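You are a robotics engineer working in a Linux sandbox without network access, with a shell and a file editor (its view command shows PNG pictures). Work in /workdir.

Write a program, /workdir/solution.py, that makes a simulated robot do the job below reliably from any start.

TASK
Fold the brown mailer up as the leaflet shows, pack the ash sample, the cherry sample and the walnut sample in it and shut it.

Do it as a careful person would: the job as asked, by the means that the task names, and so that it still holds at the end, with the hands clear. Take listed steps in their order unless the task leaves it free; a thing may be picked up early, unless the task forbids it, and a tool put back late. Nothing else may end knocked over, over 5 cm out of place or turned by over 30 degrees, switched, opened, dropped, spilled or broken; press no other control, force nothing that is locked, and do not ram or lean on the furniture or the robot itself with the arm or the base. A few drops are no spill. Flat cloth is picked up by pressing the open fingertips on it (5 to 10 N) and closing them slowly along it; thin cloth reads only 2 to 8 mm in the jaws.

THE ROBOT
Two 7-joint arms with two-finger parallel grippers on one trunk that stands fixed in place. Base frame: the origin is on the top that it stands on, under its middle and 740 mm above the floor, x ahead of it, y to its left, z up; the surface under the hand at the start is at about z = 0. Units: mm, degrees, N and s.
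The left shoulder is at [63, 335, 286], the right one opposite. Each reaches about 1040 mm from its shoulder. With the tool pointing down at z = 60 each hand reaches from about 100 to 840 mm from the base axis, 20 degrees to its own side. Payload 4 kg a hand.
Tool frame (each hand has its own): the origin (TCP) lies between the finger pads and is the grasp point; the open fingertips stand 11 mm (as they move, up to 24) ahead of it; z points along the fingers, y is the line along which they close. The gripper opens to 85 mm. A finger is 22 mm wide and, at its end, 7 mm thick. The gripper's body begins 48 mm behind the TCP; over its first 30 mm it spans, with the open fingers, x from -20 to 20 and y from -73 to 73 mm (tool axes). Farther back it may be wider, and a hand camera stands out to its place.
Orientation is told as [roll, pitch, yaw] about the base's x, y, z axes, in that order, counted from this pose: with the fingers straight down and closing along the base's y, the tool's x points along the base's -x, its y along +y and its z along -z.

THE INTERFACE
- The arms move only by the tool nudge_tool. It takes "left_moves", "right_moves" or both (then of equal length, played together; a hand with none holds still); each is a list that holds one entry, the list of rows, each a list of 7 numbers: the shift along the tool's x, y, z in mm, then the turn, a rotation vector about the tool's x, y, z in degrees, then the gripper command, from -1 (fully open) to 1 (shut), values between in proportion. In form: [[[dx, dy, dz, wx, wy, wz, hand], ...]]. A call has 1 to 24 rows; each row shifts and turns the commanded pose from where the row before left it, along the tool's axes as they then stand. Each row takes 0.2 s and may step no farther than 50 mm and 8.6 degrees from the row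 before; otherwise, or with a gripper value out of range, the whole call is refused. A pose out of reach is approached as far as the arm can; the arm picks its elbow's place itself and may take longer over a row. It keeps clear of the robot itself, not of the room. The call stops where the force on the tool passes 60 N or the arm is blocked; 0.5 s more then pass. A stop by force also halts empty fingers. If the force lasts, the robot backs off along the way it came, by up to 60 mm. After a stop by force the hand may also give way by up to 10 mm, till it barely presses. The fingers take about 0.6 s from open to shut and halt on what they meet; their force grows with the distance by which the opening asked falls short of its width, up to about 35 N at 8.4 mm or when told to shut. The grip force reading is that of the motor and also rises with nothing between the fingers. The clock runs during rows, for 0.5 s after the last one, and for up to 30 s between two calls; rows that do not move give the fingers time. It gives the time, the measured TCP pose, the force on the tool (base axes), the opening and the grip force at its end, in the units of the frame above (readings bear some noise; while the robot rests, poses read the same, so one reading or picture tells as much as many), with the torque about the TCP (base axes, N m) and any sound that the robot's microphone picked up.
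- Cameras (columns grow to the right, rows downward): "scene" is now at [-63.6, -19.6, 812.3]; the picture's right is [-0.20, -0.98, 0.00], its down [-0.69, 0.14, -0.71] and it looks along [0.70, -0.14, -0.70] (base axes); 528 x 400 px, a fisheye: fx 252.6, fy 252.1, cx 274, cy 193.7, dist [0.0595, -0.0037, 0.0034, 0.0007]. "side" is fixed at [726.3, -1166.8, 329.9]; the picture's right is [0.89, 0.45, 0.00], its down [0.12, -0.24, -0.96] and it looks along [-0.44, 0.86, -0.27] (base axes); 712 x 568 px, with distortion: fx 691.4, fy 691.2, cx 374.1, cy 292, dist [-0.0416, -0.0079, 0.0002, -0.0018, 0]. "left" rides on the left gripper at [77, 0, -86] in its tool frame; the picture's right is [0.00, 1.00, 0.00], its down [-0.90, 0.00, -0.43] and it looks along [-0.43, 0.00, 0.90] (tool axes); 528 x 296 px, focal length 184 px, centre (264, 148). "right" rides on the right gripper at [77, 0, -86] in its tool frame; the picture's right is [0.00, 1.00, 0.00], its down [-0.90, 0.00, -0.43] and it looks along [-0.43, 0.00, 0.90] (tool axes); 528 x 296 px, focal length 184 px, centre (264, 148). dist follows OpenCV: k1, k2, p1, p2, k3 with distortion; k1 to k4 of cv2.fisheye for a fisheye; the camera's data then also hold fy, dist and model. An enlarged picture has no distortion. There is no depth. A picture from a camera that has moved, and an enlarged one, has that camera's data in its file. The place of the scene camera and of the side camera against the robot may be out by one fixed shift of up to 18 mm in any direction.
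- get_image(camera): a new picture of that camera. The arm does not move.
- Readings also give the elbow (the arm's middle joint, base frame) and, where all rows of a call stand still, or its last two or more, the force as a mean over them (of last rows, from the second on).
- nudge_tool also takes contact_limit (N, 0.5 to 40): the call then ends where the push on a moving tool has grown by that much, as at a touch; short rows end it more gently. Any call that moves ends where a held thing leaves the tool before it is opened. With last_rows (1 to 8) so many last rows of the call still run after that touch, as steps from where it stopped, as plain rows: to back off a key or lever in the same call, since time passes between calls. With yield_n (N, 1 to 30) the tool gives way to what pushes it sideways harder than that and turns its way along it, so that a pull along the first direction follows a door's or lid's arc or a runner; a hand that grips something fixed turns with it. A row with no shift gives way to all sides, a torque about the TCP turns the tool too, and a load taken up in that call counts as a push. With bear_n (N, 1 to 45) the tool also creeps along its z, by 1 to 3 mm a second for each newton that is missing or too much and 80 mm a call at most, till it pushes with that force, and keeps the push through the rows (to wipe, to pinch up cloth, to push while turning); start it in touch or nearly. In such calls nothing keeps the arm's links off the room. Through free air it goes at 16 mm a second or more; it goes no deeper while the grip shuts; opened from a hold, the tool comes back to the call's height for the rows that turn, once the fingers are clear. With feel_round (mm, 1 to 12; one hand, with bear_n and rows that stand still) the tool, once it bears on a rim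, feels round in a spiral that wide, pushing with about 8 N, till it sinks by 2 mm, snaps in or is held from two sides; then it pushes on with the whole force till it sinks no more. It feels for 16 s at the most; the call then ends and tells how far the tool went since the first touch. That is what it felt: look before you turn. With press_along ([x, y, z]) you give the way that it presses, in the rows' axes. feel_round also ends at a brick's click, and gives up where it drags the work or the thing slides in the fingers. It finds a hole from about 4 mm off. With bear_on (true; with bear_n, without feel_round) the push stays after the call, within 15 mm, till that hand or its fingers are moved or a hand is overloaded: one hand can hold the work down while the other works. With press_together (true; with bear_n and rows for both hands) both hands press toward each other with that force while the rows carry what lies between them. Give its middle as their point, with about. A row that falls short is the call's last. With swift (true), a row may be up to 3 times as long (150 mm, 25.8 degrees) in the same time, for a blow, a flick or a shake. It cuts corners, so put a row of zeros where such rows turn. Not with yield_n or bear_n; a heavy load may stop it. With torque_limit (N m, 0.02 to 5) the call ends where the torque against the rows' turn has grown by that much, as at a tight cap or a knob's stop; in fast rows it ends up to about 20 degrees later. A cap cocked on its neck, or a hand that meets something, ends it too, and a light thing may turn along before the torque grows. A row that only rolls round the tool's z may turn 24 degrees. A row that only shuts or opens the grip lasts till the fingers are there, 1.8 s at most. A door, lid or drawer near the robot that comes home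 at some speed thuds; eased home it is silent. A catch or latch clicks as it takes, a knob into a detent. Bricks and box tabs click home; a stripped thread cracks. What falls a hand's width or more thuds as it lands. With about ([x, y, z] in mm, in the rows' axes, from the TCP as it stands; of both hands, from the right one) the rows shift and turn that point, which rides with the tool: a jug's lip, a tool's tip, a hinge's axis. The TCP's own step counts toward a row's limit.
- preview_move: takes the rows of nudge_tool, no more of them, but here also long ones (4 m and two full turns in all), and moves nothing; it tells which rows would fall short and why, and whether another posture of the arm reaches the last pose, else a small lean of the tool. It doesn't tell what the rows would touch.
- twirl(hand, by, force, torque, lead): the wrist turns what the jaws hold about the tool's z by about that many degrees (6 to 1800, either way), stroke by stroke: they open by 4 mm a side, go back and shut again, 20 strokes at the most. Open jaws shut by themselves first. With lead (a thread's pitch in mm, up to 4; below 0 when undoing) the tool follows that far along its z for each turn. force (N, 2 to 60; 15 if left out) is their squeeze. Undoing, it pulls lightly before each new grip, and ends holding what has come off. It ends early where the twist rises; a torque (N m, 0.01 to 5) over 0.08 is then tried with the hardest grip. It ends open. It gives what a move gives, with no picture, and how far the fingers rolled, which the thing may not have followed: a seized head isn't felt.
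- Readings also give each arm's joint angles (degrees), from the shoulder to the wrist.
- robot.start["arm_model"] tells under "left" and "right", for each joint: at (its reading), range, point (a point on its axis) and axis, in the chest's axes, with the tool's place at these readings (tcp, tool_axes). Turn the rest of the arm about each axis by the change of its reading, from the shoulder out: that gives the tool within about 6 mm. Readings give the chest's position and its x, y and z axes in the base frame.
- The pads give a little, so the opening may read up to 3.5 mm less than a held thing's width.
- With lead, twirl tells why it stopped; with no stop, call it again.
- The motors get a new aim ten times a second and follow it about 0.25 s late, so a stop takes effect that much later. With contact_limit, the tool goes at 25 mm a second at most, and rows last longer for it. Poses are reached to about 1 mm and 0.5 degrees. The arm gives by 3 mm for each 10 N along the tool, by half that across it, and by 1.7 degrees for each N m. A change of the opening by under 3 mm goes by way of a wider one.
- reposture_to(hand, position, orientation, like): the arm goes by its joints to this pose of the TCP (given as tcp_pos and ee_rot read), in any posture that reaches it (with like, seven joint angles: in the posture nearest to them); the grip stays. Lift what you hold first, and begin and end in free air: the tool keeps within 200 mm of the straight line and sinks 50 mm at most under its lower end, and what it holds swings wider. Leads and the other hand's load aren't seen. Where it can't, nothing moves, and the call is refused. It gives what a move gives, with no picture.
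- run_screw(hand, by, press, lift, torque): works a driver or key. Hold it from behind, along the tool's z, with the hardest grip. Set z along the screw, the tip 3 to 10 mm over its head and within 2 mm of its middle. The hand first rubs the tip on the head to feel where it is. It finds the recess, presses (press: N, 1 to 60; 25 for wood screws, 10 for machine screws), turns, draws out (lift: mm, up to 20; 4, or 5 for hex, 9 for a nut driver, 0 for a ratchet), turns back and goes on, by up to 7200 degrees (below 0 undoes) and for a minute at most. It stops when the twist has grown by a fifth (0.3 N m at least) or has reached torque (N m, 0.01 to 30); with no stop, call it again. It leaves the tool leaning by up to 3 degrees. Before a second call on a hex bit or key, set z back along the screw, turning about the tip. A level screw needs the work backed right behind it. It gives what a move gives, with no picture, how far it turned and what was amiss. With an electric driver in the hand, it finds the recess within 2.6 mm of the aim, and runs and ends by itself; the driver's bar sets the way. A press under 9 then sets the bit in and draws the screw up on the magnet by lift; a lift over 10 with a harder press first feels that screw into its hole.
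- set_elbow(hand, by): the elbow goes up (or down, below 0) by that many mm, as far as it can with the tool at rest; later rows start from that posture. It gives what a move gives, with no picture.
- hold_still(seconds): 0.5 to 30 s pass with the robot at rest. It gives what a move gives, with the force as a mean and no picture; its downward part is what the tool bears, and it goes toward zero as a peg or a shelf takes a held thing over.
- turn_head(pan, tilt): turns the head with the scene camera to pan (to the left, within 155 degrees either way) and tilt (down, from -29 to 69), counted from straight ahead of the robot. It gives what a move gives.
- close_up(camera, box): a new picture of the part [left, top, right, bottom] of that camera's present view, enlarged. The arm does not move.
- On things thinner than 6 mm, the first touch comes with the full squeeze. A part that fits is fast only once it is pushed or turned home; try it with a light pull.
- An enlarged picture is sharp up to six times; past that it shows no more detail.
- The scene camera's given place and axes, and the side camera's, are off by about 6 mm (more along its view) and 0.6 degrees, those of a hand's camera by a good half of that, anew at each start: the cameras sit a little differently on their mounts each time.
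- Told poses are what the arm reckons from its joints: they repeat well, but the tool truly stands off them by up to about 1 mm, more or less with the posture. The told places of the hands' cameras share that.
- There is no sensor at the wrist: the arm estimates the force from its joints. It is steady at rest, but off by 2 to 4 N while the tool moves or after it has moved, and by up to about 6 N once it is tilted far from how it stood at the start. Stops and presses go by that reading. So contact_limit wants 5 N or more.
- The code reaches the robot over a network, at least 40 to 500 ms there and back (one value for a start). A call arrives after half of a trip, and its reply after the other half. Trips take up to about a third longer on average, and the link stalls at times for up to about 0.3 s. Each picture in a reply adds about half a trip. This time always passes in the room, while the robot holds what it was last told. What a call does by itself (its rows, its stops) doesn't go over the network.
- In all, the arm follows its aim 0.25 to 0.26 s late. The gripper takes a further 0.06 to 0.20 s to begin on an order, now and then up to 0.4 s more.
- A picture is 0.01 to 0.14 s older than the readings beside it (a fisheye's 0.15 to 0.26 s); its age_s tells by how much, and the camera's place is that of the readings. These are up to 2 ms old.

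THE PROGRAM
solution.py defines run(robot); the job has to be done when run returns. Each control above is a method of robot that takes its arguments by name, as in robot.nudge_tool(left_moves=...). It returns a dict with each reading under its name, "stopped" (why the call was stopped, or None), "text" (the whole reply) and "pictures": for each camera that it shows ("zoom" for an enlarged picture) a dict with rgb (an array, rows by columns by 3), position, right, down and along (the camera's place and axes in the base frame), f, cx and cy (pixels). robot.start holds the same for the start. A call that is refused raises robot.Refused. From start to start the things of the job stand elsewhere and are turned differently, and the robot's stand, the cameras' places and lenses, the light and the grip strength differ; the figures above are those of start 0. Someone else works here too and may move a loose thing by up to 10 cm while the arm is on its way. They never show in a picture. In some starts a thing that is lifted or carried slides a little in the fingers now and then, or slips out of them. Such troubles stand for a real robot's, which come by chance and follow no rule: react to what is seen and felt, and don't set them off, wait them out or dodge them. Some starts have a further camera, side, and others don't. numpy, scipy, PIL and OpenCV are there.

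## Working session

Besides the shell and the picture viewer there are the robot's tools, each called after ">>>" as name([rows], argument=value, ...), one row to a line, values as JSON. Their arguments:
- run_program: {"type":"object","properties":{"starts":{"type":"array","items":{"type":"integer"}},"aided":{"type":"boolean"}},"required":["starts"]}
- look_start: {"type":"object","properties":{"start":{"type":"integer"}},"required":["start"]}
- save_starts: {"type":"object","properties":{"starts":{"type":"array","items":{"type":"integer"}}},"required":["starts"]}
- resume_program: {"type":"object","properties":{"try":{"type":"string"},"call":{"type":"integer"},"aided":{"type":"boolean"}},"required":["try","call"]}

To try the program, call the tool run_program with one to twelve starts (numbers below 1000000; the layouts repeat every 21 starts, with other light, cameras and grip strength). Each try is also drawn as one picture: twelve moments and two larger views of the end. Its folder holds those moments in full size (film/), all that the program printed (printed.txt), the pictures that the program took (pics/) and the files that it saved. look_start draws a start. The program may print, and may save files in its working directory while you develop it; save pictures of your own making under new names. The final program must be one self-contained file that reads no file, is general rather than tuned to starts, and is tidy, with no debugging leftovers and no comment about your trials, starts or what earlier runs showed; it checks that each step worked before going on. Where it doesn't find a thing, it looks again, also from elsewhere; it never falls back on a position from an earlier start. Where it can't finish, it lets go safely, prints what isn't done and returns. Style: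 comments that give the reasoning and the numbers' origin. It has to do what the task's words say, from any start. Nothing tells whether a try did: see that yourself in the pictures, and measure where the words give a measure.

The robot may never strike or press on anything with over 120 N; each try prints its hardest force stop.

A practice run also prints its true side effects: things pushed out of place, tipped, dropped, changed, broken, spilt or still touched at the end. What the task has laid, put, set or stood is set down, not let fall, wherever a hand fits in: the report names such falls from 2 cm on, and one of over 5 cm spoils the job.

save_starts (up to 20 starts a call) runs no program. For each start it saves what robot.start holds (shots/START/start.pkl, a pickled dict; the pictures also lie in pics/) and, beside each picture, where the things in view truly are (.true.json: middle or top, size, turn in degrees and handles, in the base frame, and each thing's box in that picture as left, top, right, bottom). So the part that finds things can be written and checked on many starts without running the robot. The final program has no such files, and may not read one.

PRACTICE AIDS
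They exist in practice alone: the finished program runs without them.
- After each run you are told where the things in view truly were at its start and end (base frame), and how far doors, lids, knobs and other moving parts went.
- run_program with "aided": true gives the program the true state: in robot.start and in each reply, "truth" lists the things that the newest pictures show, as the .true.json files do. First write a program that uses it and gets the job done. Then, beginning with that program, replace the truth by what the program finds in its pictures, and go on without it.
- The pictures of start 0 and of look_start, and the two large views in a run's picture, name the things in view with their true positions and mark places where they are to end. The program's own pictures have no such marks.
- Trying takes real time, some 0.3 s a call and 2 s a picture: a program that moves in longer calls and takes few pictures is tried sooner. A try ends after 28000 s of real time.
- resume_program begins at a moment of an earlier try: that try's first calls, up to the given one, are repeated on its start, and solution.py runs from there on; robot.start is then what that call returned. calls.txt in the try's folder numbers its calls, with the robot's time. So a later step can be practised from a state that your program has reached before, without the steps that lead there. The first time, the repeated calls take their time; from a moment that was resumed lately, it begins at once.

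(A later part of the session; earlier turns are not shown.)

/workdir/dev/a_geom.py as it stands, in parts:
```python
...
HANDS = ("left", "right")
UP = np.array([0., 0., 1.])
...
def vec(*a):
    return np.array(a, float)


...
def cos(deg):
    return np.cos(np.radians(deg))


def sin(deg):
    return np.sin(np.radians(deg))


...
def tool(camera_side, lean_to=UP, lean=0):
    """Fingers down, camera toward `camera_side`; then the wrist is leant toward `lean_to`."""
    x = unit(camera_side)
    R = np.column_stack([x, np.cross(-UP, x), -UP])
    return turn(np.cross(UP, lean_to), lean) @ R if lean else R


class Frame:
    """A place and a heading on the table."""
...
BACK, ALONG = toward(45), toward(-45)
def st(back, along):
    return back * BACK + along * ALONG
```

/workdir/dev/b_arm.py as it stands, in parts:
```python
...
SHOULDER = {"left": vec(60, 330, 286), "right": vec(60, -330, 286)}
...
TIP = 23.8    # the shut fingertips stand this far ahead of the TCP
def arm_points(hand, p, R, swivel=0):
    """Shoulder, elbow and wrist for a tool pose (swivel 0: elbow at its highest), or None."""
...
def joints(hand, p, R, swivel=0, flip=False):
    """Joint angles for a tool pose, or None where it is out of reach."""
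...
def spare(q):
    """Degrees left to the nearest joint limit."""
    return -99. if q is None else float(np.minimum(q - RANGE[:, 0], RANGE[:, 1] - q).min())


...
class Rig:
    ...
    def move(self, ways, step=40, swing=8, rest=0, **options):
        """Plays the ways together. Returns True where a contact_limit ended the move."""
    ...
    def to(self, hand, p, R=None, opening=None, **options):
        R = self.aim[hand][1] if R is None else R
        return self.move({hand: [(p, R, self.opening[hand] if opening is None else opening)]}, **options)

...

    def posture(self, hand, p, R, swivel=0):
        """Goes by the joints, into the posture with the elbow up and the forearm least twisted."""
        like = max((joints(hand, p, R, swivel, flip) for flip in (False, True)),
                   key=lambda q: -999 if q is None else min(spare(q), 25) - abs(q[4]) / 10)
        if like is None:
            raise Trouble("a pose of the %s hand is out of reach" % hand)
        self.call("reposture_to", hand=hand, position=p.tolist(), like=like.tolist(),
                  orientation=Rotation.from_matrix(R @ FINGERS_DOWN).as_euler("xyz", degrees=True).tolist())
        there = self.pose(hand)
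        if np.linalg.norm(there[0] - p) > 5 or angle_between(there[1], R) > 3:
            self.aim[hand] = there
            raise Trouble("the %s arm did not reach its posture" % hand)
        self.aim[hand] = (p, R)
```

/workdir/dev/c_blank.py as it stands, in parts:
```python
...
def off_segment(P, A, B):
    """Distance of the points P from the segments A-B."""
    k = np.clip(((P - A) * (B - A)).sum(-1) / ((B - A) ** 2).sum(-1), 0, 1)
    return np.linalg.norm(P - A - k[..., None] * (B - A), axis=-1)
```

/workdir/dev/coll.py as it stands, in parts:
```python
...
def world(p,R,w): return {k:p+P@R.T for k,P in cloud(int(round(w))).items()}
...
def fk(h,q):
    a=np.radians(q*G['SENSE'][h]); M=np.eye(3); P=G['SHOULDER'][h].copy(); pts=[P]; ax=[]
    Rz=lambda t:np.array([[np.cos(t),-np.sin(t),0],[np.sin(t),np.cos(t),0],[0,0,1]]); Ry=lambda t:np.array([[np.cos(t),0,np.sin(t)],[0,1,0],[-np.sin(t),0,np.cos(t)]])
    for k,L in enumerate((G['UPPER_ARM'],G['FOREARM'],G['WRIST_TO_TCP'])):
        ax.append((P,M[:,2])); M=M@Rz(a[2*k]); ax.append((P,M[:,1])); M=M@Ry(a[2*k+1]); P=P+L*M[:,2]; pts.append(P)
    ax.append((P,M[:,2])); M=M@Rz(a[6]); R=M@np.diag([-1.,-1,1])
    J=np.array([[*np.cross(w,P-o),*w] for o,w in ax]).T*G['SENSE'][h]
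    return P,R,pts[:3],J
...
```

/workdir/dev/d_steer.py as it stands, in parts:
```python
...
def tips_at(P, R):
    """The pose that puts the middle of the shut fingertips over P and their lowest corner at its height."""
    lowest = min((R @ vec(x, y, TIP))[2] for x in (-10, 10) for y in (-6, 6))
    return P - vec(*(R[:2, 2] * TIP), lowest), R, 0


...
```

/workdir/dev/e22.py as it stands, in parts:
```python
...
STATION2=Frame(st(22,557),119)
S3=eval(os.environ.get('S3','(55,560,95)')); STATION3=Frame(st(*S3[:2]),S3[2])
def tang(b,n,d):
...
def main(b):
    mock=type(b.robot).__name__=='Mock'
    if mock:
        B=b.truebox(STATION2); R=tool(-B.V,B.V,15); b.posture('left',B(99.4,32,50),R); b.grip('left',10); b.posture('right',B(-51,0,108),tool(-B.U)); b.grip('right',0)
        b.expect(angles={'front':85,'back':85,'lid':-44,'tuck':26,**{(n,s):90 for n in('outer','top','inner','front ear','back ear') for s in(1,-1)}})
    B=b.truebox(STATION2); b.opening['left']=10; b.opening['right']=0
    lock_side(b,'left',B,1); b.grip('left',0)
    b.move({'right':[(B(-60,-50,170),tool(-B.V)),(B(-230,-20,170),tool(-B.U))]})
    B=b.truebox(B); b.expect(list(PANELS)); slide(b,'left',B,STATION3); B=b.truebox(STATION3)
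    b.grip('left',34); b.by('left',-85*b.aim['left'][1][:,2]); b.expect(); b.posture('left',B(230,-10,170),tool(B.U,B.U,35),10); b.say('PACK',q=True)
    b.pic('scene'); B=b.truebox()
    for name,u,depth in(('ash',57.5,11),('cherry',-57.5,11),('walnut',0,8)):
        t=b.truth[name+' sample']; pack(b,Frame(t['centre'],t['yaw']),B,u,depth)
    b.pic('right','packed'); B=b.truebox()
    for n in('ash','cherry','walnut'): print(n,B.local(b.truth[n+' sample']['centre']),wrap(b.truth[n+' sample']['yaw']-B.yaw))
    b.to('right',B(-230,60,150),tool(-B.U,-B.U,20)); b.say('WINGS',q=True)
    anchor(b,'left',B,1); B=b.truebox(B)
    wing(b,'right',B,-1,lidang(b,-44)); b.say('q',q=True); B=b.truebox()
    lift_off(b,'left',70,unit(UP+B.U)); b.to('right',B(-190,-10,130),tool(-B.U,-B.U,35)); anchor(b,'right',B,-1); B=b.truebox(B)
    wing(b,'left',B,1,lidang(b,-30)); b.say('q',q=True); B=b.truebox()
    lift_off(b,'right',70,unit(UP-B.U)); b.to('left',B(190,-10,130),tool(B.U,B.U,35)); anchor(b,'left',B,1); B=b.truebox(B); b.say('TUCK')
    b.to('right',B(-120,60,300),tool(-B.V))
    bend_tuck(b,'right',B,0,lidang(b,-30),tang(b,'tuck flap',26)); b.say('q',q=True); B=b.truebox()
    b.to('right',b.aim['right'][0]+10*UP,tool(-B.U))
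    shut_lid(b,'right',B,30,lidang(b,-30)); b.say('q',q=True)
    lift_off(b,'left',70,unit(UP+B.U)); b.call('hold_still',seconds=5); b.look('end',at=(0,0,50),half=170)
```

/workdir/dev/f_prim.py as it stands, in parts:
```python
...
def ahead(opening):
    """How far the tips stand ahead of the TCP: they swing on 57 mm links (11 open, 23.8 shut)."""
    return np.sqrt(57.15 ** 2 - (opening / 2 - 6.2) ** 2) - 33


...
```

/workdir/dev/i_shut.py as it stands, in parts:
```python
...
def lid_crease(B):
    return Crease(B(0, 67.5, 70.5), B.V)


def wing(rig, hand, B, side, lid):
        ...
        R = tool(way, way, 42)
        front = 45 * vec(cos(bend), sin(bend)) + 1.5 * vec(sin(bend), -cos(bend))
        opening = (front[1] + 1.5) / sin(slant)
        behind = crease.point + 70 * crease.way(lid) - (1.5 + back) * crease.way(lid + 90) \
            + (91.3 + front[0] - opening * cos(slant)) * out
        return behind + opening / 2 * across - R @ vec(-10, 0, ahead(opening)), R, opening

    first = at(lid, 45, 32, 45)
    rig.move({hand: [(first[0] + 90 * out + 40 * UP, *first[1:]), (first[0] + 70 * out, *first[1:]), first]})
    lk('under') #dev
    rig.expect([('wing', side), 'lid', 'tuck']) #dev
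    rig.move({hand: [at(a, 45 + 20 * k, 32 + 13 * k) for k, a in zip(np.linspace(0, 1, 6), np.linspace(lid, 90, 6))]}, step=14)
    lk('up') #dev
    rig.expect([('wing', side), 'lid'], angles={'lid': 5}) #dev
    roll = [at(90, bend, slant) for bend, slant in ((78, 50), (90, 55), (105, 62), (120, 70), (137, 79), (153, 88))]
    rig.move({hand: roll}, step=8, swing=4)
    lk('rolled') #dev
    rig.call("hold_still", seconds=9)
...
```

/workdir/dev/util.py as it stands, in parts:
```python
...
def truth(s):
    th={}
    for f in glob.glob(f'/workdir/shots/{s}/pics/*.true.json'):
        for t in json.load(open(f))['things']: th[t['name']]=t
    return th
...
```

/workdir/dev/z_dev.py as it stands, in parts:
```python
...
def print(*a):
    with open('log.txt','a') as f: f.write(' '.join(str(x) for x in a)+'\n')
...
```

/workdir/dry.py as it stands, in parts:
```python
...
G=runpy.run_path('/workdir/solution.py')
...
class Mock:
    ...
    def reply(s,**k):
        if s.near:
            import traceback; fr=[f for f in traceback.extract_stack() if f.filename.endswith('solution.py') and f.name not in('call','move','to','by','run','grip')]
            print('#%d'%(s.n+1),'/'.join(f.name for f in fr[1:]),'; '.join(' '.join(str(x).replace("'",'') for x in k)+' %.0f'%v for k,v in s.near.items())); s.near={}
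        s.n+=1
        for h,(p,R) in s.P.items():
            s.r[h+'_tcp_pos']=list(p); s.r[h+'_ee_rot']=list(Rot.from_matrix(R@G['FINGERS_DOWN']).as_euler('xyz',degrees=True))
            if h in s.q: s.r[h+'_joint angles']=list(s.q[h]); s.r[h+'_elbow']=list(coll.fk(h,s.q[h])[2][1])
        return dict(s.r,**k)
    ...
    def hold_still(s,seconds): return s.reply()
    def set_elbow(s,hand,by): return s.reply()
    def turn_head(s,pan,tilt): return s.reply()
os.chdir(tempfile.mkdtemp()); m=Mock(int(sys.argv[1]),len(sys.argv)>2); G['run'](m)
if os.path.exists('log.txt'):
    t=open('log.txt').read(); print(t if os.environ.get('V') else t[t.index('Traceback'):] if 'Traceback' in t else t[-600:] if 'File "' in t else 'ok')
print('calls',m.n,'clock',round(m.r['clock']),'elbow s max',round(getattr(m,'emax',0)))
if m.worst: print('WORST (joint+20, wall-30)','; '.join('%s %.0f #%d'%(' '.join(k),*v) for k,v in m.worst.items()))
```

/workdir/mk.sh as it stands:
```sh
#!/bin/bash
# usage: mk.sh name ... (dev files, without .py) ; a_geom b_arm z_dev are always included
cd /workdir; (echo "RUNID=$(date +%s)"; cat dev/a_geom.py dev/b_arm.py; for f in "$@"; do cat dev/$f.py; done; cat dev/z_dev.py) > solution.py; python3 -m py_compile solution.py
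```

```bash
cd /workdir && ./mk.sh c_blank h_model d_steer f_prim g_fold i_shut e22 && timeout 200 python3 dry.py 17 1 && R=3 timeout 300 python3 dry.py 17 1; cat dev/coll.py | head -100
```

```text
DRY call 85 left margin 50 err 0 elbow s 344 [ 371. -286.  151.] [  32.   47.  -40.   95. -121.  -11.  -27.] wrist dist 505
ok
calls 124 clock 178 elbow s max 368
ok
calls 124 clock 178 elbow s max 368
WORST (joint+20, wall-30) left arm right 23 #8; hand hand 16 #9; left leaflet 28 #60; right joint 28 #66; left mast -98 #81; left wall -18 #88
"""dev only: point cloud of the hand, clearances. load(G) binds the solution's globals."""
import numpy as np, functools
G={}
def load(g): G.update(g)
def bar(a,b,r,hx,g=3.):
    a,b=np.array(a,float),np.array(b,float); L=np.linalg.norm(b-a); d=(b-a)/L; n=np.array([-d[1],d[0]])
    ts=np.linspace(0,L,int(L/g)+2); ring=[a+t*d+s*r*n for t in ts for s in(-1,1)]+[c+r*np.array([np.cos(k),np.sin(k)]) for c in(a,b) for k in np.arange(0,6.28,.5)]
    return np.array([(x,*p) for p in ring for x in np.linspace(-hx,hx,int(2*hx/6)+2)]+[(x,*(a+t*d)) for t in ts for x in(-hx,hx)])
def box(lo,hi,g=5.):
    ax=[np.linspace(l,h,int((h-l)/g)+2) for l,h in zip(lo,hi)]; P=np.stack(np.meshgrid(*ax,indexing='ij'),-1).reshape(-1,3)
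    return P[((P==np.array(lo))|(P==np.array(hi))).any(1)]
def cyl(r,z0,z1,g=7.): return np.array([(r*np.cos(a),r*np.sin(a),z) for a in np.arange(0,6.28,g/r) for z in np.linspace(z0,z1,int((z1-z0)/g)+2)])
@functools.lru_cache(200)
def cloud(w):
    """tool frame; {part: points}"""
    y=w/2; tip=float(G['ahead'](w)); th=.8*(1-w/85)
    drv=(30.6+31.5*np.cos(th)+3.76*np.sin(th),-83.5+31.5*np.sin(th)-3.76*np.cos(th))
    t=np.vstack([box((-9.5,y,tip-3),(9.5,y+6.2,tip),2.5),box((-11,y,tip-7),(11,y+6.7,tip-2),2.5)])
    f=np.vstack([box((-11,y,tip-37.5),(11,y+6.7,tip-7),3),box((-8,y+6,tip-40),(8,y+12.6,tip-7),3)])
    l=np.vstack([bar((y+7,tip-44.5),(y+25.7,tip-51),6,13.5),bar((y+25.7,tip-51),drv,6,13.5),bar((13.2,-77.5),(y+7,tip-44.5),5.5,19.5),bar((30.6,-83.5),drv,6,13.5)])
    m=lambda P:np.vstack([P,P*[1,-1,1]])
    body=np.vstack([box((-30,-38,-95),(30,38,-68),6),cyl(40,-145,-80),cyl(46,-310,-145,12),box((-55,-20,-136),(-38,20,-101))])
    cam=np.vstack([box((40,-18,-108),(92,18,-72)),box((40,-46,-185),(72,46,-150),7)])
    return {'tip':m(t),'finger':m(f),'link':m(l),'body':body,'cam':cam}
def poly_dist(P,poly):
    A=poly[:,:2]; Bb=np.roll(A,-1,0); Q=P[:,None,:2]; e=Bb-A
    k=np.clip(((Q-A)*e).sum(-1)/(e*e).sum(-1),0,1); d=np.linalg.norm(Q-A-k[...,None]*e,axis=-1).min(1)
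    cr=e[:,0]*(Q-A)[...,1]-e[:,1]*(Q-A)[...,0]
    ang=np.arctan2((Q-A)[...,1],(Q-A)[...,0]); ins=abs(((np.roll(ang,-1,1)-ang+np.pi)%(2*np.pi)-np.pi).sum(1))>3
    d=np.where(ins,0,d); return np.hypot(d,np.maximum(abs(P[:,2]-1.5)-1.5,0))
def world(p,R,w): return {k:p+P@R.T for k,P in cloud(int(round(w))).items()}
def clear(p,R,w,frame,angles,skip=(),upto=12):
    out={}; W=world(p,R,w)
    for name,(M,t) in G['folded'](frame,angles).items():
        if name in skip: continue
        poly=G['PANELS'][name][3]; lo,hi=poly.min(0)-upto,poly.max(0)+upto
        for part,P in W.items():
            Q=(P-t)@M; Q=Q[((Q>lo)&(Q<hi)).all(1)]
            if len(Q):
                d=poly_dist(Q,poly).min()
                if d<upto: out[part,name]=d
    for part,P in W.items():
        if part not in('tip','finger') and P[:,2].min()<upto+8: out[part,'table']=P[:,2].min()
        s,t=P@G['BACK'],P@G['ALONG']; d=((222+.58*P[:,2]-s)*.87)[(P[:,2]<270)&(t>140)&(t<765)]
        if len(d) and d.min()<upto+10: out[part,'leaflet']=d.min()
    return out
def seg(P,A,B): return G['off_segment'](P,A,B)
def robot_clear(poses):
    """poses {hand:(p,R,w)} -> clearances between the robot's own parts"""
    from scipy.spatial import cKDTree
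    out={}; W={h:np.vstack(list(world(*poses[h]).values()))[::3] for h in poses}; L={}
    for h,(p,R,w) in poses.items():
        a=fk(h,Q[h])[2] if h in Q else G['arm_points'](h,p,R)
        if a is None: continue
        S,E,Wr=a; L[h]=[(S*[1,1,0],S+[0,0,40]),(S,E),(E,Wr)]
        link=np.vstack([np.linspace(S,E,15),np.linspace(E,Wr,15)])
        out[h,'mast']=min(seg(W[h],np.array([-25,0,0.]),np.array([-45,0,800.])).min()-60,seg(link,np.array([-25,0,0.]),np.array([-45,0,800.])).min()-110)
    out['hand','hand']=cKDTree(W['left']).query(W['right'])[0].min()
    for h,o in(('left','right'),('right','left')):
        if o in L: out[h,'arm '+o]=min(seg(W[h],*l).min() for l in L[o])-50
        if h in L: out[h,'own column']=seg(W[h],*L[h][0]).min()-50
    return out
def draw(path,frame,angles,poses,views=((0,),(1,),(2,)),scale=1.1):
    import cv2
    ims=[]
    for ax in((0,1),(0,2),(1,2)):
        im=np.full((480,560,3),255,np.uint8); f=lambda P:np.stack([(280 if scale<1.5 else 450)+scale*frame.local(P)[:,ax[0]],(240 if ax==(0,1) else 440)-scale*frame.local(P)[:,ax[1]]],1).astype(np.int32)
        for i,(p,R,w) in enumerate(poses):
            for P in world(p,R,w).values():
                for q in f(P): cv2.circle(im,tuple(int(x) for x in q),0,[(200,0,0),(0,140,0),(160,0,160),(0,0,0)][i%4],-1)
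        for name,(M,t) in G['folded'](frame,angles).items(): cv2.polylines(im,[f(t+G['PANELS'][name][3]@M.T)],True,(0,90,220),1)
        ims.append(im)
    cv2.imwrite(path,np.hstack(ims))

Q={}
def fk(h,q):
    a=np.radians(q*G['SENSE'][h]); M=np.eye(3); P=G['SHOULDER'][h].copy(); pts=[P]; ax=[]
    Rz=lambda t:np.array([[np.cos(t),-np.sin(t),0],[np.sin(t),np.cos(t),0],[0,0,1]]); Ry=lambda t:np.array([[np.cos(t),0,np.sin(t)],[0,1,0],[-np.sin(t),0,np.cos(t)]])
    for k,L in enumerate((G['UPPER_ARM'],G['FOREARM'],G['WRIST_TO_TCP'])):
        ax.append((P,M[:,2])); M=M@Rz(a[2*k]); ax.append((P,M[:,1])); M=M@Ry(a[2*k+1]); P=P+L*M[:,2]; pts.append(P)
    ax.append((P,M[:,2])); M=M@Rz(a[6]); R=M@np.diag([-1.,-1,1])
    J=np.array([[*np.cross(w,P-o),*w] for o,w in ax]).T*G['SENSE'][h]
    return P,R,pts[:3],J
def ik(h,q,p,R):
    from scipy.spatial.transform import Rotation as Rot
    q=q.copy(); W=np.array([1e-3]*3+[.3]*3)
    for it in range(40):
        P,M,_,J=fk(h,q); e=np.r_[p-P,Rot.from_matrix(R@M.T).as_rotvec()]*W
        if np.linalg.norm(e)<2e-4: break
        J=J*W[:,None]; free=np.ones(7)
        for _ in range(2):
            Jf=J*free; d=np.degrees(Jf.T@np.linalg.solve(Jf@Jf.T+1e-5*np.eye(6),e)); d*=min(1,2.5/(abs(d).max()+1e-9))
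            hit=(q+d<G['RANGE'][:,0])|(q+d>G['RANGE'][:,1])
            if not hit.any(): break
            free[hit]=0
        q=np.clip(q+d,*G['RANGE'].T)
    return q,np.linalg.norm(e)*1e3
```

```bash
cd /workdir && C=3-130 timeout 500 python3 dry.py 17 1 | cut -c1-260
```

```text
#8 lock_side left arm right 23; hand hand 14
#9 lock_side hand hand 15
#10 lock_side hand hand 18
#12 lock_side hand hand 18
#14 lock_side hand hand 18
#16 lock_side/lift_off hand hand 18
#17 lock_side/lift_off hand hand 23
#33 pack r link (top, 1) 7; r link (inner, 1) 6
#44 pack r link (top, -1) 7; r link (inner, -1) 6
#61 anchor l tip (outer, 1) 1; l tip (top, 1) 1; l tip (front ear, 1) 5; l tip (inner, 1) 5
#62 anchor l tip (front ear, 1) 5; l tip (outer, 1) 1; l tip (top, 1) 1; l tip (inner, 1) 5
#68 wing r link tuck 1
#71 wing r link tuck 3
#78 anchor r tip (outer, -1) 1; r tip (top, -1) 1; r tip (front ear, -1) 5; r tip (inner, -1) 5
#79 anchor r tip (front ear, -1) 5; r tip (outer, -1) 1; r tip (top, -1) 1; r tip (inner, -1) 5
#81 wing left mast -98
#83 wing left mast -96
DRY call 85 left margin 50 err 0 elbow s 344 [ 371. -286.  151.] [  32.   47.  -40.   95. -121.  -11.  -27.] wrist dist 505
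#85 wing left mast 4; l link tuck 1
#88 wing l link tuck 3; left mast -46
#89 wing left mast -56
#91 lift_off left mast -45
#92 lift_off left mast -45
#93  left mast -45
#95 anchor l tip (outer, 1) 1; l tip (top, 1) 1; l tip (front ear, 1) 5; l tip (inner, 1) 5
#96 anchor l tip (front ear, 1) 5; l tip (outer, 1) 1; l tip (top, 1) 1; l tip (inner, 1) 5
#116 shut_lid r tip front 6
ok
calls 124 clock 178 elbow s max 368
```

```bash
cd /workdir && cat dev/pre.py && cat > dev/p5.py <<'EOF'
exec(open('/workdir/dev/pre.py').read())
import itertools
from scipy.spatial import cKDTree
def wingposes(B,side,lid=45):
    out, crease = side * B.U, lid_crease(B)
    def at(lid, bend, slant, back=0):
        across = out * cos(slant) - B.V * sin(slant)
        way = out * sin(slant) + B.V * cos(slant)
        R = tool(way, way, 42)
        front = 45 * vec(cos(bend), sin(bend)) + 1.5 * vec(sin(bend), -cos(bend))
        opening = (front[1] + 1.5) / sin(slant)
        behind = crease.point + 70 * crease.way(lid) - (1.5 + back) * crease.way(lid + 90) + (91.3 + front[0] - opening * cos(slant)) * out
        return behind + opening / 2 * across - R @ vec(-10, 0, ahead(opening)), R, opening
    f=at(lid,45,32,45)
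    return [(f[0]+70*out,*f[1:]),f,at(90,65,45),at(90,120,70),at(90,153,88)]
def anch(B,side):
    out=side*B.U; R=tool(out,out,35); return B(side*104.5,-18,72)-R@vec(-3,0,ahead(50)),R,50
def score(h,pose,sw):
    p,R,w=pose; a=arm_points(h,p,R,sw)
    if a is None: return {'reach':-99}
    S,E,W=a; o={}
    o['joint']=max(spare(joints(h,p,R,sw,f)) for f in(0,1))+10
    o['reach']=min(735-np.linalg.norm(W-S),np.linalg.norm(W-S)-245)
    o['wall']=365-E@BACK
    link=np.vstack([np.linspace(S,E,12),np.linspace(E,W,12),np.linspace(W,p-100*R[:,2],8)])
    o['mast']=off_segment(link,vec(-25,0,0),vec(-45,0,800)).min()-100
    P=np.vstack(list(coll.world(p,R,w).values()))[::9]; Q=P[P[:,2]<270]
    if len(Q): o['leaf']=((222+.58*Q[:,2]-Q@BACK)*.87).min()
    for g in HANDS: o['col'+g]=off_segment(P,SHOULDER[g]*[1,1,0],SHOULDER[g]+40*UP).min()-55
    return o
def pair(poses,sw):
    L={}
    for h,(p,R,w) in poses.items():
        a=arm_points(h,p,R,sw[h])
        if a is None: return -99
        S,E,W=a; L[h]=np.vstack([np.linspace(S,E,12),np.linspace(E,W,12),np.linspace(W,p-100*R[:,2],8)])
    return cKDTree(L['left']).query(L['right'])[0].min()-110
res=[]
for s,t,yaw in itertools.product(range(-90,101,30),range(380,681,40),range(30,131,10)):
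    B=Frame(st(s,t),yaw); tot=[]
    for h,o,side in(('right','left',-1),('left','right',1)):
        best=(-999,)
        for sw in ((0,20,40) if h=='left' else (0,-20,20)):
            A=anch(B,-side); m=[(v,o[0]+'A'+k) for k,v in score(o,A,20 if o=='left' else 0).items()]
            for P in wingposes(B,side):
                m+=[(v,h[0]+k) for k,v in score(h,P,sw).items()]+[(pair({h:P,o:A},{h:sw,o:20 if o=='left' else 0}),'pair')]
            best=max(best,(round(min(m)[0]),min(m)[1],sw))
        tot.append(best)
    res.append((min(tot[0][0],tot[1][0]),s,t,yaw,tot))
res.sort(reverse=True)
for r in res[:25]: print(r)
EOF
timeout 550 python3 dev/p5.py
```

```text
import sys,runpy,itertools,time,numpy as np
sys.path.insert(0,'/workdir/dev'); import coll
G=runpy.run_path('/workdir/solution.py'); coll.load(G); globals().update({k:v for k,v in G.items() if k[0]!='_' and k!='print'})
def margin(hand,p,R): return max(spare(joints(hand,p,R,0,f)) for f in(0,1))
(30, 30, 660, 90, [(30, 'rjoint', 20), (38, 'pair', 0)])
(24, -30, 660, 80, [(24, 'rjoint', 20), (44, 'ljoint', 0)])
(23, 30, 620, 90, [(23, 'rjoint', 20), (42, 'pair', 0)])
(22, 60, 660, 90, [(22, 'lAleaf', 20), (46, 'rAjoint', 0)])
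(21, 60, 620, 90, [(21, 'rjoint', 20), (49, 'ljoint', 0)])
(21, 0, 660, 80, [(21, 'rjoint', 20), (40, 'ljoint', 0)])
(19, -30, 620, 80, [(19, 'rjoint', 20), (45, 'lmast', 0)])
(18, 30, 660, 80, [(18, 'rjoint', 20), (33, 'ljoint', 0)])
(17, 30, 580, 90, [(17, 'rjoint', 20), (28, 'lmast', 0)])
(16, 90, 580, 100, [(20, 'lAleaf', 20), (16, 'ljoint', 0)])
(16, -60, 660, 80, [(28, 'rjoint', 20), (16, 'pair', 0)])
(16, -90, 620, 70, [(16, 'rjoint', 20), (20, 'ljoint', 0)])
(15, 0, 620, 80, [(15, 'rjoint', 20), (47, 'ljoint', 0)])
(15, -60, 620, 80, [(23, 'rjoint', 20), (15, 'pair', 0)])
(14, 60, 580, 90, [(14, 'rjoint', 20), (42, 'ljoint', 0)])
(14, 0, 580, 90, [(21, 'rjoint', 20), (14, 'lmast', 0)])
(14, -30, 580, 80, [(14, 'rjoint', 20), (29, 'lmast', 0)])
(14, -60, 580, 80, [(18, 'rjoint', 20), (14, 'lmast', 0)])
(13, 60, 580, 100, [(26, 'rjoint', 20), (13, 'lmast', 0)])
(13, -90, 580, 70, [(13, 'rjoint', 20), (35, 'lmast', 0)])
(12, 90, 660, 100, [(20, 'lAleaf', 20), (12, 'ljoint', 0)])
(12, 0, 620, 90, [(26, 'rjoint', 20), (12, 'pair', 0)])
(10, 90, 620, 100, [(20, 'lAleaf', 20), (10, 'ljoint', 0)])
(10, 0, 660, 90, [(33, 'rjoint', 20), (10, 'pair', 0)])
(8, 90, 540, 100, [(17, 'rjoint', 20), (8, 'lmast', 0)])
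```

```bash
cd /workdir && python3 - <<'EOF'
import sys; sys.path.insert(0,'dev')
from util import truth
import numpy as np
for s in range(20):
    T=truth(s); f=lambda c:'%5.0f %4.0f'%((c[0]+c[1])/2**.5,(c[0]-c[1])/2**.5)
    print(s,' | '.join(n[:3]+f(T[n]['centre'])+' y%4.0f'%T[n]['yaw'] for n in('brown mailer','ash sample','cherry sample','walnut sample') if n in T), [n for n in T if 'mailer' not in n and 'sample' not in n])
EOF
export S3="(30,630,90)"; timeout 200 python3 dry.py 17 1 && R=3 timeout 300 python3 dry.py 17 1
```

```text
0 bro -117  455 y -21 | ash  131  812 y 148 | che -176  769 y 150 | wal  -49  846 y-171 ['leaflet']
1 bro -125  538 y -57 | ash -207  885 y  53 | che  -70  791 y -65 | wal  156  795 y-139 ['leaflet']
2 bro   -8  280 y-111 | ash -129  663 y  95 | che -141  528 y  91 | wal   83  684 y  22 ['leaflet']
3 bro  -22  469 y  12 | ash -144  713 y 107 | che  -45  852 y  70 | wal  105  776 y  19 ['leaflet']
4 bro  -23  468 y  89 | ash -136  833 y-119 | che   86  885 y   4 | wal  104  699 y 159 ['leaflet']
5 bro -120  473 y -84 | ash -158  861 y 179 | che -133  748 y -47 | wal  125  810 y  96 ['leaflet']
6 bro  -74  482 y -80 | ash -194  788 y  10 | che  -54  782 y -83 | wal   69  829 y  85 ['leaflet']
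7 bro -139  496 y -17 | ash -127  801 y-103 | che    8  820 y 127 | wal  136  832 y  -4 ['leaflet']
8 bro -118  494 y -46 | ash -197  839 y 140 | che  -52  810 y  72 | wal   76  747 y  31 ['leaflet']
9 bro -115  451 y -55 | ash  -51  735 y -66 | che  -72  885 y-133 | wal   66  765 y  49 ['leaflet']
10 bro  -64  501 y  30 | ash -165  742 y  80 | che   59  793 y  71 | wal  -54  743 y 112 ['leaflet']
11 bro  -82  474 y -52 | ash  112  854 y-151 | che  104  723 y  93 | wal -171  778 y -97 ['leaflet']
12 bro -114  490 y -40 | ash -156  830 y -18 | che  -29  791 y  66 | wal   95  690 y  25 ['leaflet']
13 bro -193  487 y -43 | ash  158  774 y 161 | che   37  676 y  78 | wal -141  813 y-133 ['leaflet']
14 bro -103  455 y -53 | ash  -90  776 y  75 | che  -18  678 y-130 | wal -128  900 y-121 ['leaflet']
15 bro  -14  443 y  60 | ash -149  688 y 131 | che   -9  664 y -87 | wal  136  748 y  79 ['leaflet']
16 bro  -80  476 y -73 | ash  -37  754 y -16 | che  111  875 y-124 | wal   72  767 y 156 ['leaflet']
17 bro  -59  458 y-170 | ash -196  837 y  83 | che  -99  832 y 145 | wal   97  841 y-173 ['leaflet']
18 bro -123  464 y -35 | ash -204  735 y 126 | che  -18  799 y  98 | wal   96  782 y 121 ['leaflet']
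19 bro -134  482 y -28 | ash -171  887 y   8 | che -123  776 y-149 | wal  123  703 y-108 ['leaflet']
DRY call 81 left margin 0 err 0 elbow s -101 [ 320. -280.  108.] [ 117.   71.   74.   93.  -74.   32. -175.] wrist dist 510
DRY call 83 left margin 0 err 8 elbow s -119 [ 329. -315.  115.] [ 116.   85.   93.   86.  -89.   52. -175.] wrist dist 547
ok
calls 124 clock 178 elbow s max 261
ok
calls 124 clock 178 elbow s max 261
WORST (joint+20, wall-30) left arm right 23 #8; hand hand 16 #9; right joint 35 #66; left mast -95 #88; left joint 20 #83
```

```bash
cd /workdir && python3 - <<'EOF'
import re
s=open('dry.py').read()
s=s.replace("    def set_elbow(s,hand,by): return s.reply()","""    def set_elbow(s,hand,by):
        p,R=s.P[hand]; E=coll.fk(hand,s.q[hand])[2][1]; sw=min(range(-120,121,2),key=lambda a:np.linalg.norm(G['arm_points'](hand,p,R,a)[1]-E)); z=E[2]+by
        while abs(sw)>1 and by>0 and G['arm_points'](hand,p,R,sw)[1][2]<z:
            sw-=2*np.sign(sw); q=min((G['joints'](hand,p,R,sw,f) for f in(0,1)),key=lambda q:abs(q-s.q[hand]).max())
            if G['spare'](q)<0 or abs(q-s.q[hand]).max()>60: break
            s.q[hand]=q
        return s.reply()""")
s=s.replace("        s.n+=1\n        for h,(p,R) in s.P.items():","""        s.n+=1
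        if os.environ.get('Q') and int(os.environ['Q'].split('-')[0])<=s.n<=int(os.environ['Q'].split('-')[1]):
            for h in s.q:
                E=coll.fk(h,s.q[h])[2][1]; a=G['arm_points'](h,*s.P[h])
                print('#%d'%s.n,h[0],s.q[h].round().astype(int),'sw',a and min(range(-120,121,2),key=lambda a:np.linalg.norm(G['arm_points'](h,*s.P[h],a)[1]-E)),end='   ')
            print()
        for h,(p,R) in s.P.items():""")
open('dry.py','w').write(s)
EOF
export S3="(30,630,90)"; Q=58-96 timeout 200 python3 dry.py 17 1
```

```text
#58 l [ 48  43  14  82 -55  46 -93] sw 10   #58 r [-26  26 -18 107  11  48   3] sw 8   
#59 l [ 48  43  14  82 -55  46 -93] sw 10   #59 r [-50  42   2  78 -14  76 -33] sw -2   
#60 l [  53   58   15   65  -55   44 -102] sw 12   #60 r [-50  42   2  78 -14  76 -33] sw -2   
#61 l [  54   59   14   64  -55   43 -102] sw 12   #61 r [-50  42   2  78 -14  76 -33] sw -2   
#62 l [  54   59   14   64  -55   43 -102] sw 12   #62 r [-50  42   2  78 -14  76 -33] sw -2   
#63 l [  54   59   14   64  -55   43 -102] sw 12   #63 r [-50  42   2  78 -14  76 -33] sw -2   
#64 l [  54   59   14   64  -55   43 -102] sw 12   #64 r [-76  36  -1 130 -60  47 -18] sw 0   
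#65 l [  54   59   14   64  -55   43 -102] sw 12   #65 r [-76  36  -1 130 -60  47 -18] sw 0   
#66 l [  54   59   14   64  -55   43 -102] sw 12   #66 r [-62  33  -3 114 -48  57 -40] sw 2   
#67 l [  54   59   14   64  -55   43 -102] sw 12   #67 r [-62  33  -3 114 -48  57 -40] sw 2   
#68 l [  54   59   14   64  -55   43 -102] sw 12   #68 r [-52  42  -7  92 -25  78 -34] sw 6   
#69 l [  54   59   14   64  -55   43 -102] sw 12   #69 r [-52  42  -7  92 -25  78 -34] sw 6   
#70 l [  54   59   14   64  -55   43 -102] sw 12   #70 r [-52  42  -7  92 -25  78 -34] sw 6   
#71 l [  54   59   14   64  -55   43 -102] sw 12   #71 r [-69  34  -2 120 -47  55 -29] sw 0   
#72 l [  54   59   14   64  -55   43 -102] sw 12   #72 r [-71  39   1 103 -41  67 -37] sw 0   
#73 l [  54   59   14   64  -55   43 -102] sw 12   #73 r [-71  39   1 103 -41  67 -37] sw 0   
#74 l [  53   56   14   67  -55   44 -100] sw 12   #74 r [-71  39   1 103 -41  67 -37] sw 0   
#75 l [ 51  51  15  72 -55  45 -99] sw 12   #75 r [-71  39   1 103 -41  67 -37] sw 0   
#76 l [ 51  51  15  72 -55  45 -99] sw 12   #76 r [-50  55  -4  63 -20  89 -38] sw 4   
#77 l [ 51  51  15  72 -55  45 -99] sw 12   #77 r [-46  52  -5  75 -22  78 -39] sw 4   
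#78 l [ 51  51  15  72 -55  45 -99] sw 12   #78 r [-45  53  -5  77 -22  76 -38] sw 4   
#79 l [ 51  51  15  72 -55  45 -99] sw 12   #79 r [-45  53  -5  77 -22  76 -38] sw 4   
#80 l [ 51  51  15  72 -55  45 -99] sw 12   #80 r [-45  53  -5  77 -22  76 -38] sw 4   
DRY call 81 left margin 0 err 0 elbow s -101 [ 320. -280.  108.] [ 117.   71.   74.   93.  -74.   32. -175.] wrist dist 510
#81 l [ 117   86   93   87  -90   52 -175] sw 90   #81 r [-45  53  -5  77 -22  76 -38] sw 4   
#82 l [ 117   86   93   87  -90   52 -175] sw 90   #82 r [-45  53  -5  77 -22  76 -38] sw 4   
DRY call 83 left margin 0 err 8 elbow s -119 [ 329. -315.  115.] [ 116.   85.   93.   86.  -89.   52. -175.] wrist dist 547
#83 l [ 104   80   92   85 -101   56 -148] sw 86   #83 r [-45  53  -5  77 -22  76 -38] sw 4   
#84 l [ 104   80   92   85 -101   56 -148] sw 86   #84 r [-45  53  -5  77 -22  76 -38] sw 4   
#85 l [  85   75   84   74 -115   79  -99] sw 76   #85 r [-45  53  -5  77 -22  76 -38] sw 4   
#86 l [  85   75   84   74 -115   79  -99] sw 76   #86 r [-45  53  -5  77 -22  76 -38] sw 4   
#87 l [  85   75   84   74 -115   79  -99] sw 76   #87 r [-45  53  -5  77 -22  76 -38] sw 4   
#88 l [ 111   82   91   90 -102   53 -150] sw 86   #88 r [-45  53  -5  77 -22  76 -38] sw 4   
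#89 l [ 114   78   93  107 -107   58 -133] sw 84   #89 r [-45  53  -5  77 -22  76 -38] sw 4   
#90 l [ 114   78   93  107 -107   58 -133] sw 84   #90 r [-45  53  -5  77 -22  76 -38] sw 4   
#91 l [ 114   78   93  107 -107   58 -133] sw 84   #91 r [-46  53  -5  73 -21  80 -39] sw 4   
#92 l [ 114   78   93  107 -107   58 -133] sw 84   #92 r [-48  53  -4  66 -21  88 -40] sw 4   
#93 l [  75   75   84   78 -109   89  -88] sw 78   #93 r [-48  53  -4  66 -21  88 -40] sw 4   
#94 l [  74   79   82   65 -112   82  -97] sw 78   #94 r [-48  53  -4  66 -21  88 -40] sw 4   
#95 l [  74   80   82   64 -112   81  -97] sw 78   #95 r [-48  53  -4  66 -21  88 -40] sw 4   
#96 l [  74   80   82   64 -112   81  -97] sw 78   #96 r [-48  53  -4  66 -21  88 -40] sw 4   
ok
calls 124 clock 178 elbow s max 261
```

```bash
cd /workdir && python3 - <<'EOF'
s=open('dev/b_arm.py').read()
s=s.replace('''    def posture(self, hand, p, R, swivel=0):
        """Goes by the joints, into the posture with the elbow up and the forearm least twisted."""
        like = max((joints(hand, p, R, swivel, flip) for flip in (False, True)),''','''    def posture(self, hand, p, R, swivel=0, flips=(False, True)):
        """Goes by the joints, into the posture with the elbow up and the forearm least twisted."""
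        like = max((joints(hand, p, R, swivel, flip) for flip in flips),''')
open('dev/b_arm.py','w').write(s)
s=open('dev/e22.py').read()
s=s.replace("b.posture('left',B(230,-10,170),tool(B.U,B.U,35),10)","b.to('left',B(260,-10,260)); b.posture('left',B(280,-10,260),tool(B.U,B.U,35),float(os.environ.get('SW',10)),[True])")
s=s.replace("(55,560,95)","(30,630,90)")
open('dev/e22.py','w').write(s)
EOF
./mk.sh c_blank h_model d_steer f_prim g_fold i_shut e22; for sw in -10 10; do SW=$sw Q=80-96 timeout 200 python3 dry.py 17 1 | cut -c1-60 & done; wait
```

```text
DRY call 26 left margin 20 err 0 elbow s 353 [ 477. -144.  2
DRY call 61 left margin 20 err 0 elbow s 350 [ 478. -166.  2
#80 l [ 36  51 -15  72 157 -36  63] sw -12   #80 r [-45  53 
#81 l [ 36  51 -15  72 157 -36  63] sw -12   #81 r [-45  53 
#82 l [112  66  63  85 128 -26 -13] sw 54   #82 r [-45  53  
#83 l [112  66  63  85 128 -26 -13] sw 54   #83 r [-45  53  
#84 l [ 92  52  43  85 127 -17  17] sw 34   #84 r [-45  53  
#85 l [ 92  52  43  85 127 -17  17] sw 34   #85 r [-45  53  
#86 l [ 53  50  -3  74 133 -28  71] sw -2   #86 r [-45  53  
#87 l [ 53  50  -3  74 133 -28  71] sw -2   #87 r [-45  53  
#88 l [ 53  50  -3  74 133 -28  71] sw -2   #88 r [-45  53  
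#89 l [ 98  54  43  90 126 -12  15] sw 34   #89 r [-45  53  
#90 l [ 89  39  27 107 128   3  24] sw 16   #90 r [-45  53  
#91 l [ 89  39  27 107 128   3  24] sw 16   #91 r [-45  53  
#92 l [ 89  39  27 107 128   3  24] sw 16   #92 r [-46  53  
#93 l [ 89  39  27 107 128   3  24] sw 16   #93 r [-48  53  
DRY call 94 left margin 12 err 0 elbow s 352 [ 477. -234.  1
#94 l [ 31  50 -22  78 163 -31  61] sw -16   #94 r [-48  53 
DRY call 95 left margin 11 err 0 elbow s 340 [ 485. -255.  1
#95 l [ 38  58 -18  65 164 -34  56] sw -16   #95 r [-48  53 
#96 l [ 39  59 -18  64 164 -33  56] sw -16   #96 r [-48  53 
DRY call 123 left margin 11 err 0 elbow s 339 [ 485. -256.  
ok
calls 125 clock 180 elbow s max 353
#80 l [ 51  51  13  72 127 -45  81] sw 10   #80 r [-45  53  
#81 l [ 51  51  13  72 127 -45  81] sw 10   #81 r [-45  53  
#82 l [114  70  69  85 118 -31  -7] sw 62   #82 r [-45  53  
#83 l [114  70  69  85 118 -31  -7] sw 62   #83 r [-45  53  
#84 l [ 96  56  53  85 112 -23  28] sw 42   #84 r [-45  53  
#85 l [ 96  56  53  85 112 -23  28] sw 42   #85 r [-45  53  
#86 l [ 67  52  26  74 105 -41  84] sw 20   #86 r [-45  53  
#87 l [ 67  52  26  74 105 -41  84] sw 20   #87 r [-45  53  
#88 l [ 67  52  26  74 105 -41  84] sw 20   #88 r [-45  53  
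#89 l [102  57  51  90 109 -18  26] sw 42   #89 r [-45  53  
#90 l [ 85  38  20 107 106   6  49] sw 12   #90 r [-45  53  
#91 l [ 85  38  20 107 106   6  49] sw 12   #91 r [-45  53  
#92 l [ 85  38  20 107 106   6  49] sw 12   #92 r [-46  53  
#93 l [ 85  38  20 107 106   6  49] sw 12   #93 r [-48  53  
#94 l [ 38  48 -10  78 147 -34  72] sw -8   #94 r [-48  53  
#95 l [ 44  57  -6  65 148 -36  66] sw -6   #95 r [-48  53  
#96 l [ 44  58  -6  64 148 -36  66] sw -6   #96 r [-48  53  
ok
calls 125 clock 180 elbow s max 316
```

```bash
cd /workdir && (SW=5 S3="(30,630,90)" R=3 timeout 300 python3 dry.py 17 1 & SW=10 S3="(0,640,82)" R=3 timeout 300 python3 dry.py 17 1; wait)
```

```text
ok
calls 125 clock 180 elbow s max 320
WORST (joint+20, wall-30) left arm right 23 #8; hand hand 16 #9; left joint 38 #25; right joint 35 #67; left mast -88 #84; left wall 30 #95
ok
calls 125 clock 180 elbow s max 287
WORST (joint+20, wall-30) left arm right 23 #8; hand hand 16 #9; left joint 24 #25; right joint 30 #67; left mast -104 #84
```

```bash
cd /workdir && python3 - <<'EOF'
s=open('dev/i_shut.py').read()
s=s.replace('''    rig.move({hand: [(first[0] + 90 * out + 40 * UP, *first[1:]), (first[0] + 70 * out, *first[1:]), first]})
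''','''    if hand == "left":
        rig.posture(hand, first[0] + 90 * out + 60 * UP, first[1], float(os.environ.get('SW2', 18)), [True])
    rig.move({hand: [(first[0] + 90 * out + 40 * UP, *first[1:]), (first[0] + 70 * out, *first[1:]), first]})
''')
open('dev/i_shut.py','w').write(s)
EOF
./mk.sh c_blank h_model d_steer f_prim g_fold i_shut e22;  (SW2=18 SW=10 S3="(30,630,90)" R=3 Q=81-96 timeout 300 python3 dry.py 17 1 |cut -c1-150 >/tmp/a & SW2=18 SW=10 S3="(0,640,85)" R=3 timeout 300 python3 dry.py 17 1 >/tmp/b; wait); cat /tmp/a /tmp/b
```

```text
#81 l [ 51  51  13  72 127 -45  81] sw 10   #81 r [-45  53  -5  77 -22  76 -38] sw 4   
#82 l [  98   38   29  103 -136  -18  -87] sw 18   #82 r [-45  53  -5  77 -22  76 -38] sw 4   
#83 l [  94   51   22   85 -139  -23  -86] sw 18   #83 r [-45  53  -5  77 -22  76 -38] sw 4   
#84 l [  94   51   22   85 -139  -23  -86] sw 18   #84 r [-45  53  -5  77 -22  76 -38] sw 4   
#85 l [  73   46    8   85 -136  -15  -64] sw 6   #85 r [-45  53  -5  77 -22  76 -38] sw 4   
#86 l [  73   46    8   85 -136  -15  -64] sw 6   #86 r [-45  53  -5  77 -22  76 -38] sw 4   
#87 l [  29   61  -55   74 -133  -28    4] sw -46   #87 r [-45  53  -5  77 -22  76 -38] sw 4   
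#88 l [  29   61  -55   74 -133  -28    4] sw -46   #88 r [-45  53  -5  77 -22  76 -38] sw 4   
#89 l [  29   61  -55   74 -133  -28    4] sw -46   #89 r [-45  53  -5  77 -22  76 -38] sw 4   
#90 l [  85   48   18   90 -135  -10  -75] sw 14   #90 r [-45  53  -5  77 -22  76 -38] sw 4   
#91 l [  93   41   33  107 -133    2  -77] sw 22   #91 r [-45  53  -5  77 -22  76 -38] sw 4   
#92 l [  93   41   33  107 -133    2  -77] sw 22   #92 r [-45  53  -5  77 -22  76 -38] sw 4   
#93 l [  93   41   33  107 -133    2  -77] sw 22   #93 r [-46  53  -5  73 -21  80 -39] sw 4   
#94 l [  93   41   33  107 -133    2  -77] sw 22   #94 r [-48  53  -4  66 -21  88 -40] sw 4   
#95 l [  13   66  -68   78 -126  -41   12] sw -60   #95 r [-48  53  -4  66 -21  88 -40] sw 4   
#96 l [  22   72  -66   65 -125  -43   14] sw -60   #96 r [-48  53  -4  66 -21  88 -40] sw 4   
ok
calls 126 clock 184 elbow s max 480
WORST (joint+20, wall-30) left arm right 23 #8; hand hand 16 #9; left joint 38 #25; right joint 35 #67; left mast -47 #83; left wall -116 #96
ok
calls 126 clock 183 elbow s max 460
WORST (joint+20, wall-30) left arm right 23 #8; hand hand 16 #9; left joint 21 #25; right joint 33 #67; left mast -43 #83; left wall -92 #96
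```

```bash
cd /workdir && python3 - <<'EOF'
s=open('dev/p5.py').read()
s=s[:s.index('res=[]')]
s+='''
def anch(B,side):
    out=side*B.U; R=tool(-B.V,out,35); return tips_at(B(side*102,-18,72),R)
def tuckposes(B,u):
    c=lid_crease(B)
    def at(lid,tuck,reach,opening):
        way=c.way(lid+tuck); return (c.point+u*B.U+119.6*c.way(lid)+(reach+TIP)*way,tool(-B.V,-B.V,lid+tuck-90),opening)
    return [at(50,26,85,70),at(50,26,28,70),at(36,104,28,0),at(50,56,90,50)]
def shutposes(B,u):
    c=lid_crease(B)
    def at(lid, tuck, lean, opening, reach=34, off=0):
        P = (c.point + u * B.U + 119.6 * c.way(lid) + reach * c.way(lid + tuck) - (1.5 + off) * c.way(lid + tuck + 90))
        R = tool(B.U, -B.V, lean)
        return P - R @ vec(0, np.sign(R[:, 1] @ -B.V) * opening / 2, ahead(opening)), R, opening
    return [at(38,56,0,30,off=18),at(105,58,0,30),at(158,99,24,54),at(180,90,8,80)]
res=[]
for s,t,yaw in itertools.product(range(-90,101,30),range(400,681,40),range(250,341,10)):
    B=Frame(st(s,t),yaw); tot=[]; A=anch(B,-1)
    m0=[(v,'A'+k) for k,v in score('left',A,5).items()]
    for name,Ps in(('wing',wingposes(B,1)),('tuck',tuckposes(B,30)),('shut',shutposes(B,30))):
        m=[]
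        for P in Ps: m+=[(v,name+k) for k,v in score('right',P,0).items()]+[(pair({'right':P,'left':A},{'right':0,'left':5})+30,name+'pair')]
        tot.append(min(m))
    tot.append(min(m0)); tot.append(min((v,'pinch'+k) for k,v in score('right',(B(-99,-25,50),tool(-B.V),10),0).items()))
    res.append((round(min(tot)[0]),s,t,yaw,[(round(a),b) for a,b in tot]))
res.sort(reverse=True)
for r in res[:25]: print(r)
'''
open('dev/p6.py','w').write(s)
EOF
timeout 550 python3 dev/p6.py
```

```text
(8, 90, 560, 250, [(8, 'wingjoint'), (15, 'tuckjoint'), (13, 'shutjoint'), (13, 'Aleaf'), (39, 'pinchjoint')])
(-54, -30, 600, 340, [(-53, 'wingpair'), (-52, 'tuckpair'), (-54, 'shutpair'), (-17, 'Acolright'), (16, 'pinchjoint')])
(-71, 0, 560, 340, [(-71, 'wingpair'), (-57, 'tuckpair'), (-53, 'shutpair'), (-31, 'Acolright'), (7, 'pinchreach')])
(-75, -60, 600, 340, [(-45, 'wingpair'), (-74, 'tuckpair'), (-75, 'shutpair'), (-28, 'Acolright'), (14, 'pinchjoint')])
(-75, -90, 600, 330, [(-66, 'wingpair'), (-75, 'tuckpair'), (-74, 'shutpair'), (-36, 'Acolright'), (7, 'pinchreach')])
(-99, 90, 680, 340, [(-99, 'wingreach'), (-1, 'tuckpair'), (11, 'shutpair'), (38, 'Areach'), (39, 'pinchjoint')])
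(-99, 90, 680, 330, [(-99, 'wingreach'), (5, 'tuckpair'), (16, 'shutleaf'), (62, 'Ajoint'), (39, 'pinchjoint')])
(-99, 90, 680, 320, [(-99, 'wingreach'), (8, 'tuckreach'), (16, 'shutleaf'), (72, 'Ajoint'), (39, 'pinchjoint')])
(-99, 90, 680, 310, [(-99, 'wingreach'), (-99, 'tuckreach'), (20, 'shutleaf'), (77, 'Ajoint'), (41, 'pinchjoint')])
(-99, 90, 680, 300, [(-99, 'wingreach'), (-99, 'tuckreach'), (29, 'shutleaf'), (79, 'Ajoint'), (37, 'pinchjoint')])
(-99, 90, 680, 290, [(-99, 'wingreach'), (-99, 'tuckreach'), (20, 'shutreach'), (50, 'Ajoint'), (25, 'pinchjoint')])
(-99, 90, 680, 280, [(-99, 'wingreach'), (-99, 'tuckreach'), (13, 'shutreach'), (47, 'Ajoint'), (14, 'pinchjoint')])
(-99, 90, 680, 270, [(-99, 'wingreach'), (-99, 'tuckreach'), (10, 'shutreach'), (48, 'Ajoint'), (6, 'pinchjoint')])
(-99, 90, 680, 260, [(-99, 'wingreach'), (-99, 'tuckreach'), (12, 'shutreach'), (29, 'Aleaf'), (17, 'pinchjoint')])
(-99, 90, 680, 250, [(-99, 'wingreach'), (-99, 'tuckreach'), (-69, 'shutpair'), (-99, 'Areach'), (27, 'pinchjoint')])
(-99, 90, 640, 340, [(-99, 'wingreach'), (-2, 'tuckpair'), (10, 'shutpair'), (60, 'Ajoint'), (32, 'pinchjoint')])
(-99, 90, 640, 330, [(-99, 'wingreach'), (16, 'tuckpair'), (16, 'shutleaf'), (73, 'Ajoint'), (33, 'pinchjoint')])
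(-99, 90, 640, 320, [(-99, 'wingreach'), (22, 'tuckjoint'), (16, 'shutleaf'), (81, 'Ajoint'), (34, 'pinchjoint')])
(-99, 90, 640, 310, [(-99, 'wingreach'), (10, 'tuckreach'), (20, 'shutleaf'), (76, 'Ajoint'), (35, 'pinchjoint')])
(-99, 90, 640, 300, [(-99, 'wingreach'), (-99, 'tuckreach'), (29, 'shutleaf'), (74, 'Ajoint'), (33, 'pinchjoint')])
(-99, 90, 640, 290, [(-99, 'wingreach'), (-99, 'tuckreach'), (32, 'shutjoint'), (49, 'Ajoint'), (21, 'pinchjoint')])
(-99, 90, 640, 280, [(-99, 'wingreach'), (-99, 'tuckreach'), (28, 'shutjoint'), (54, 'Ajoint'), (10, 'pinchjoint')])
(-99, 90, 640, 270, [(-99, 'wingreach'), (-99, 'tuckreach'), (25, 'shutjoint'), (50, 'Aleaf'), (10, 'pinchjoint')])
(-99, 90, 640, 260, [(-99, 'wingreach'), (-99, 'tuckreach'), (23, 'shutjoint'), (29, 'Aleaf'), (20, 'pinchjoint')])
(-99, 90, 640, 250, [(-99, 'wingreach'), (-99, 'tuckreach'), (23, 'shutjoint'), (13, 'Aleaf'), (30, 'pinchjoint')])
```

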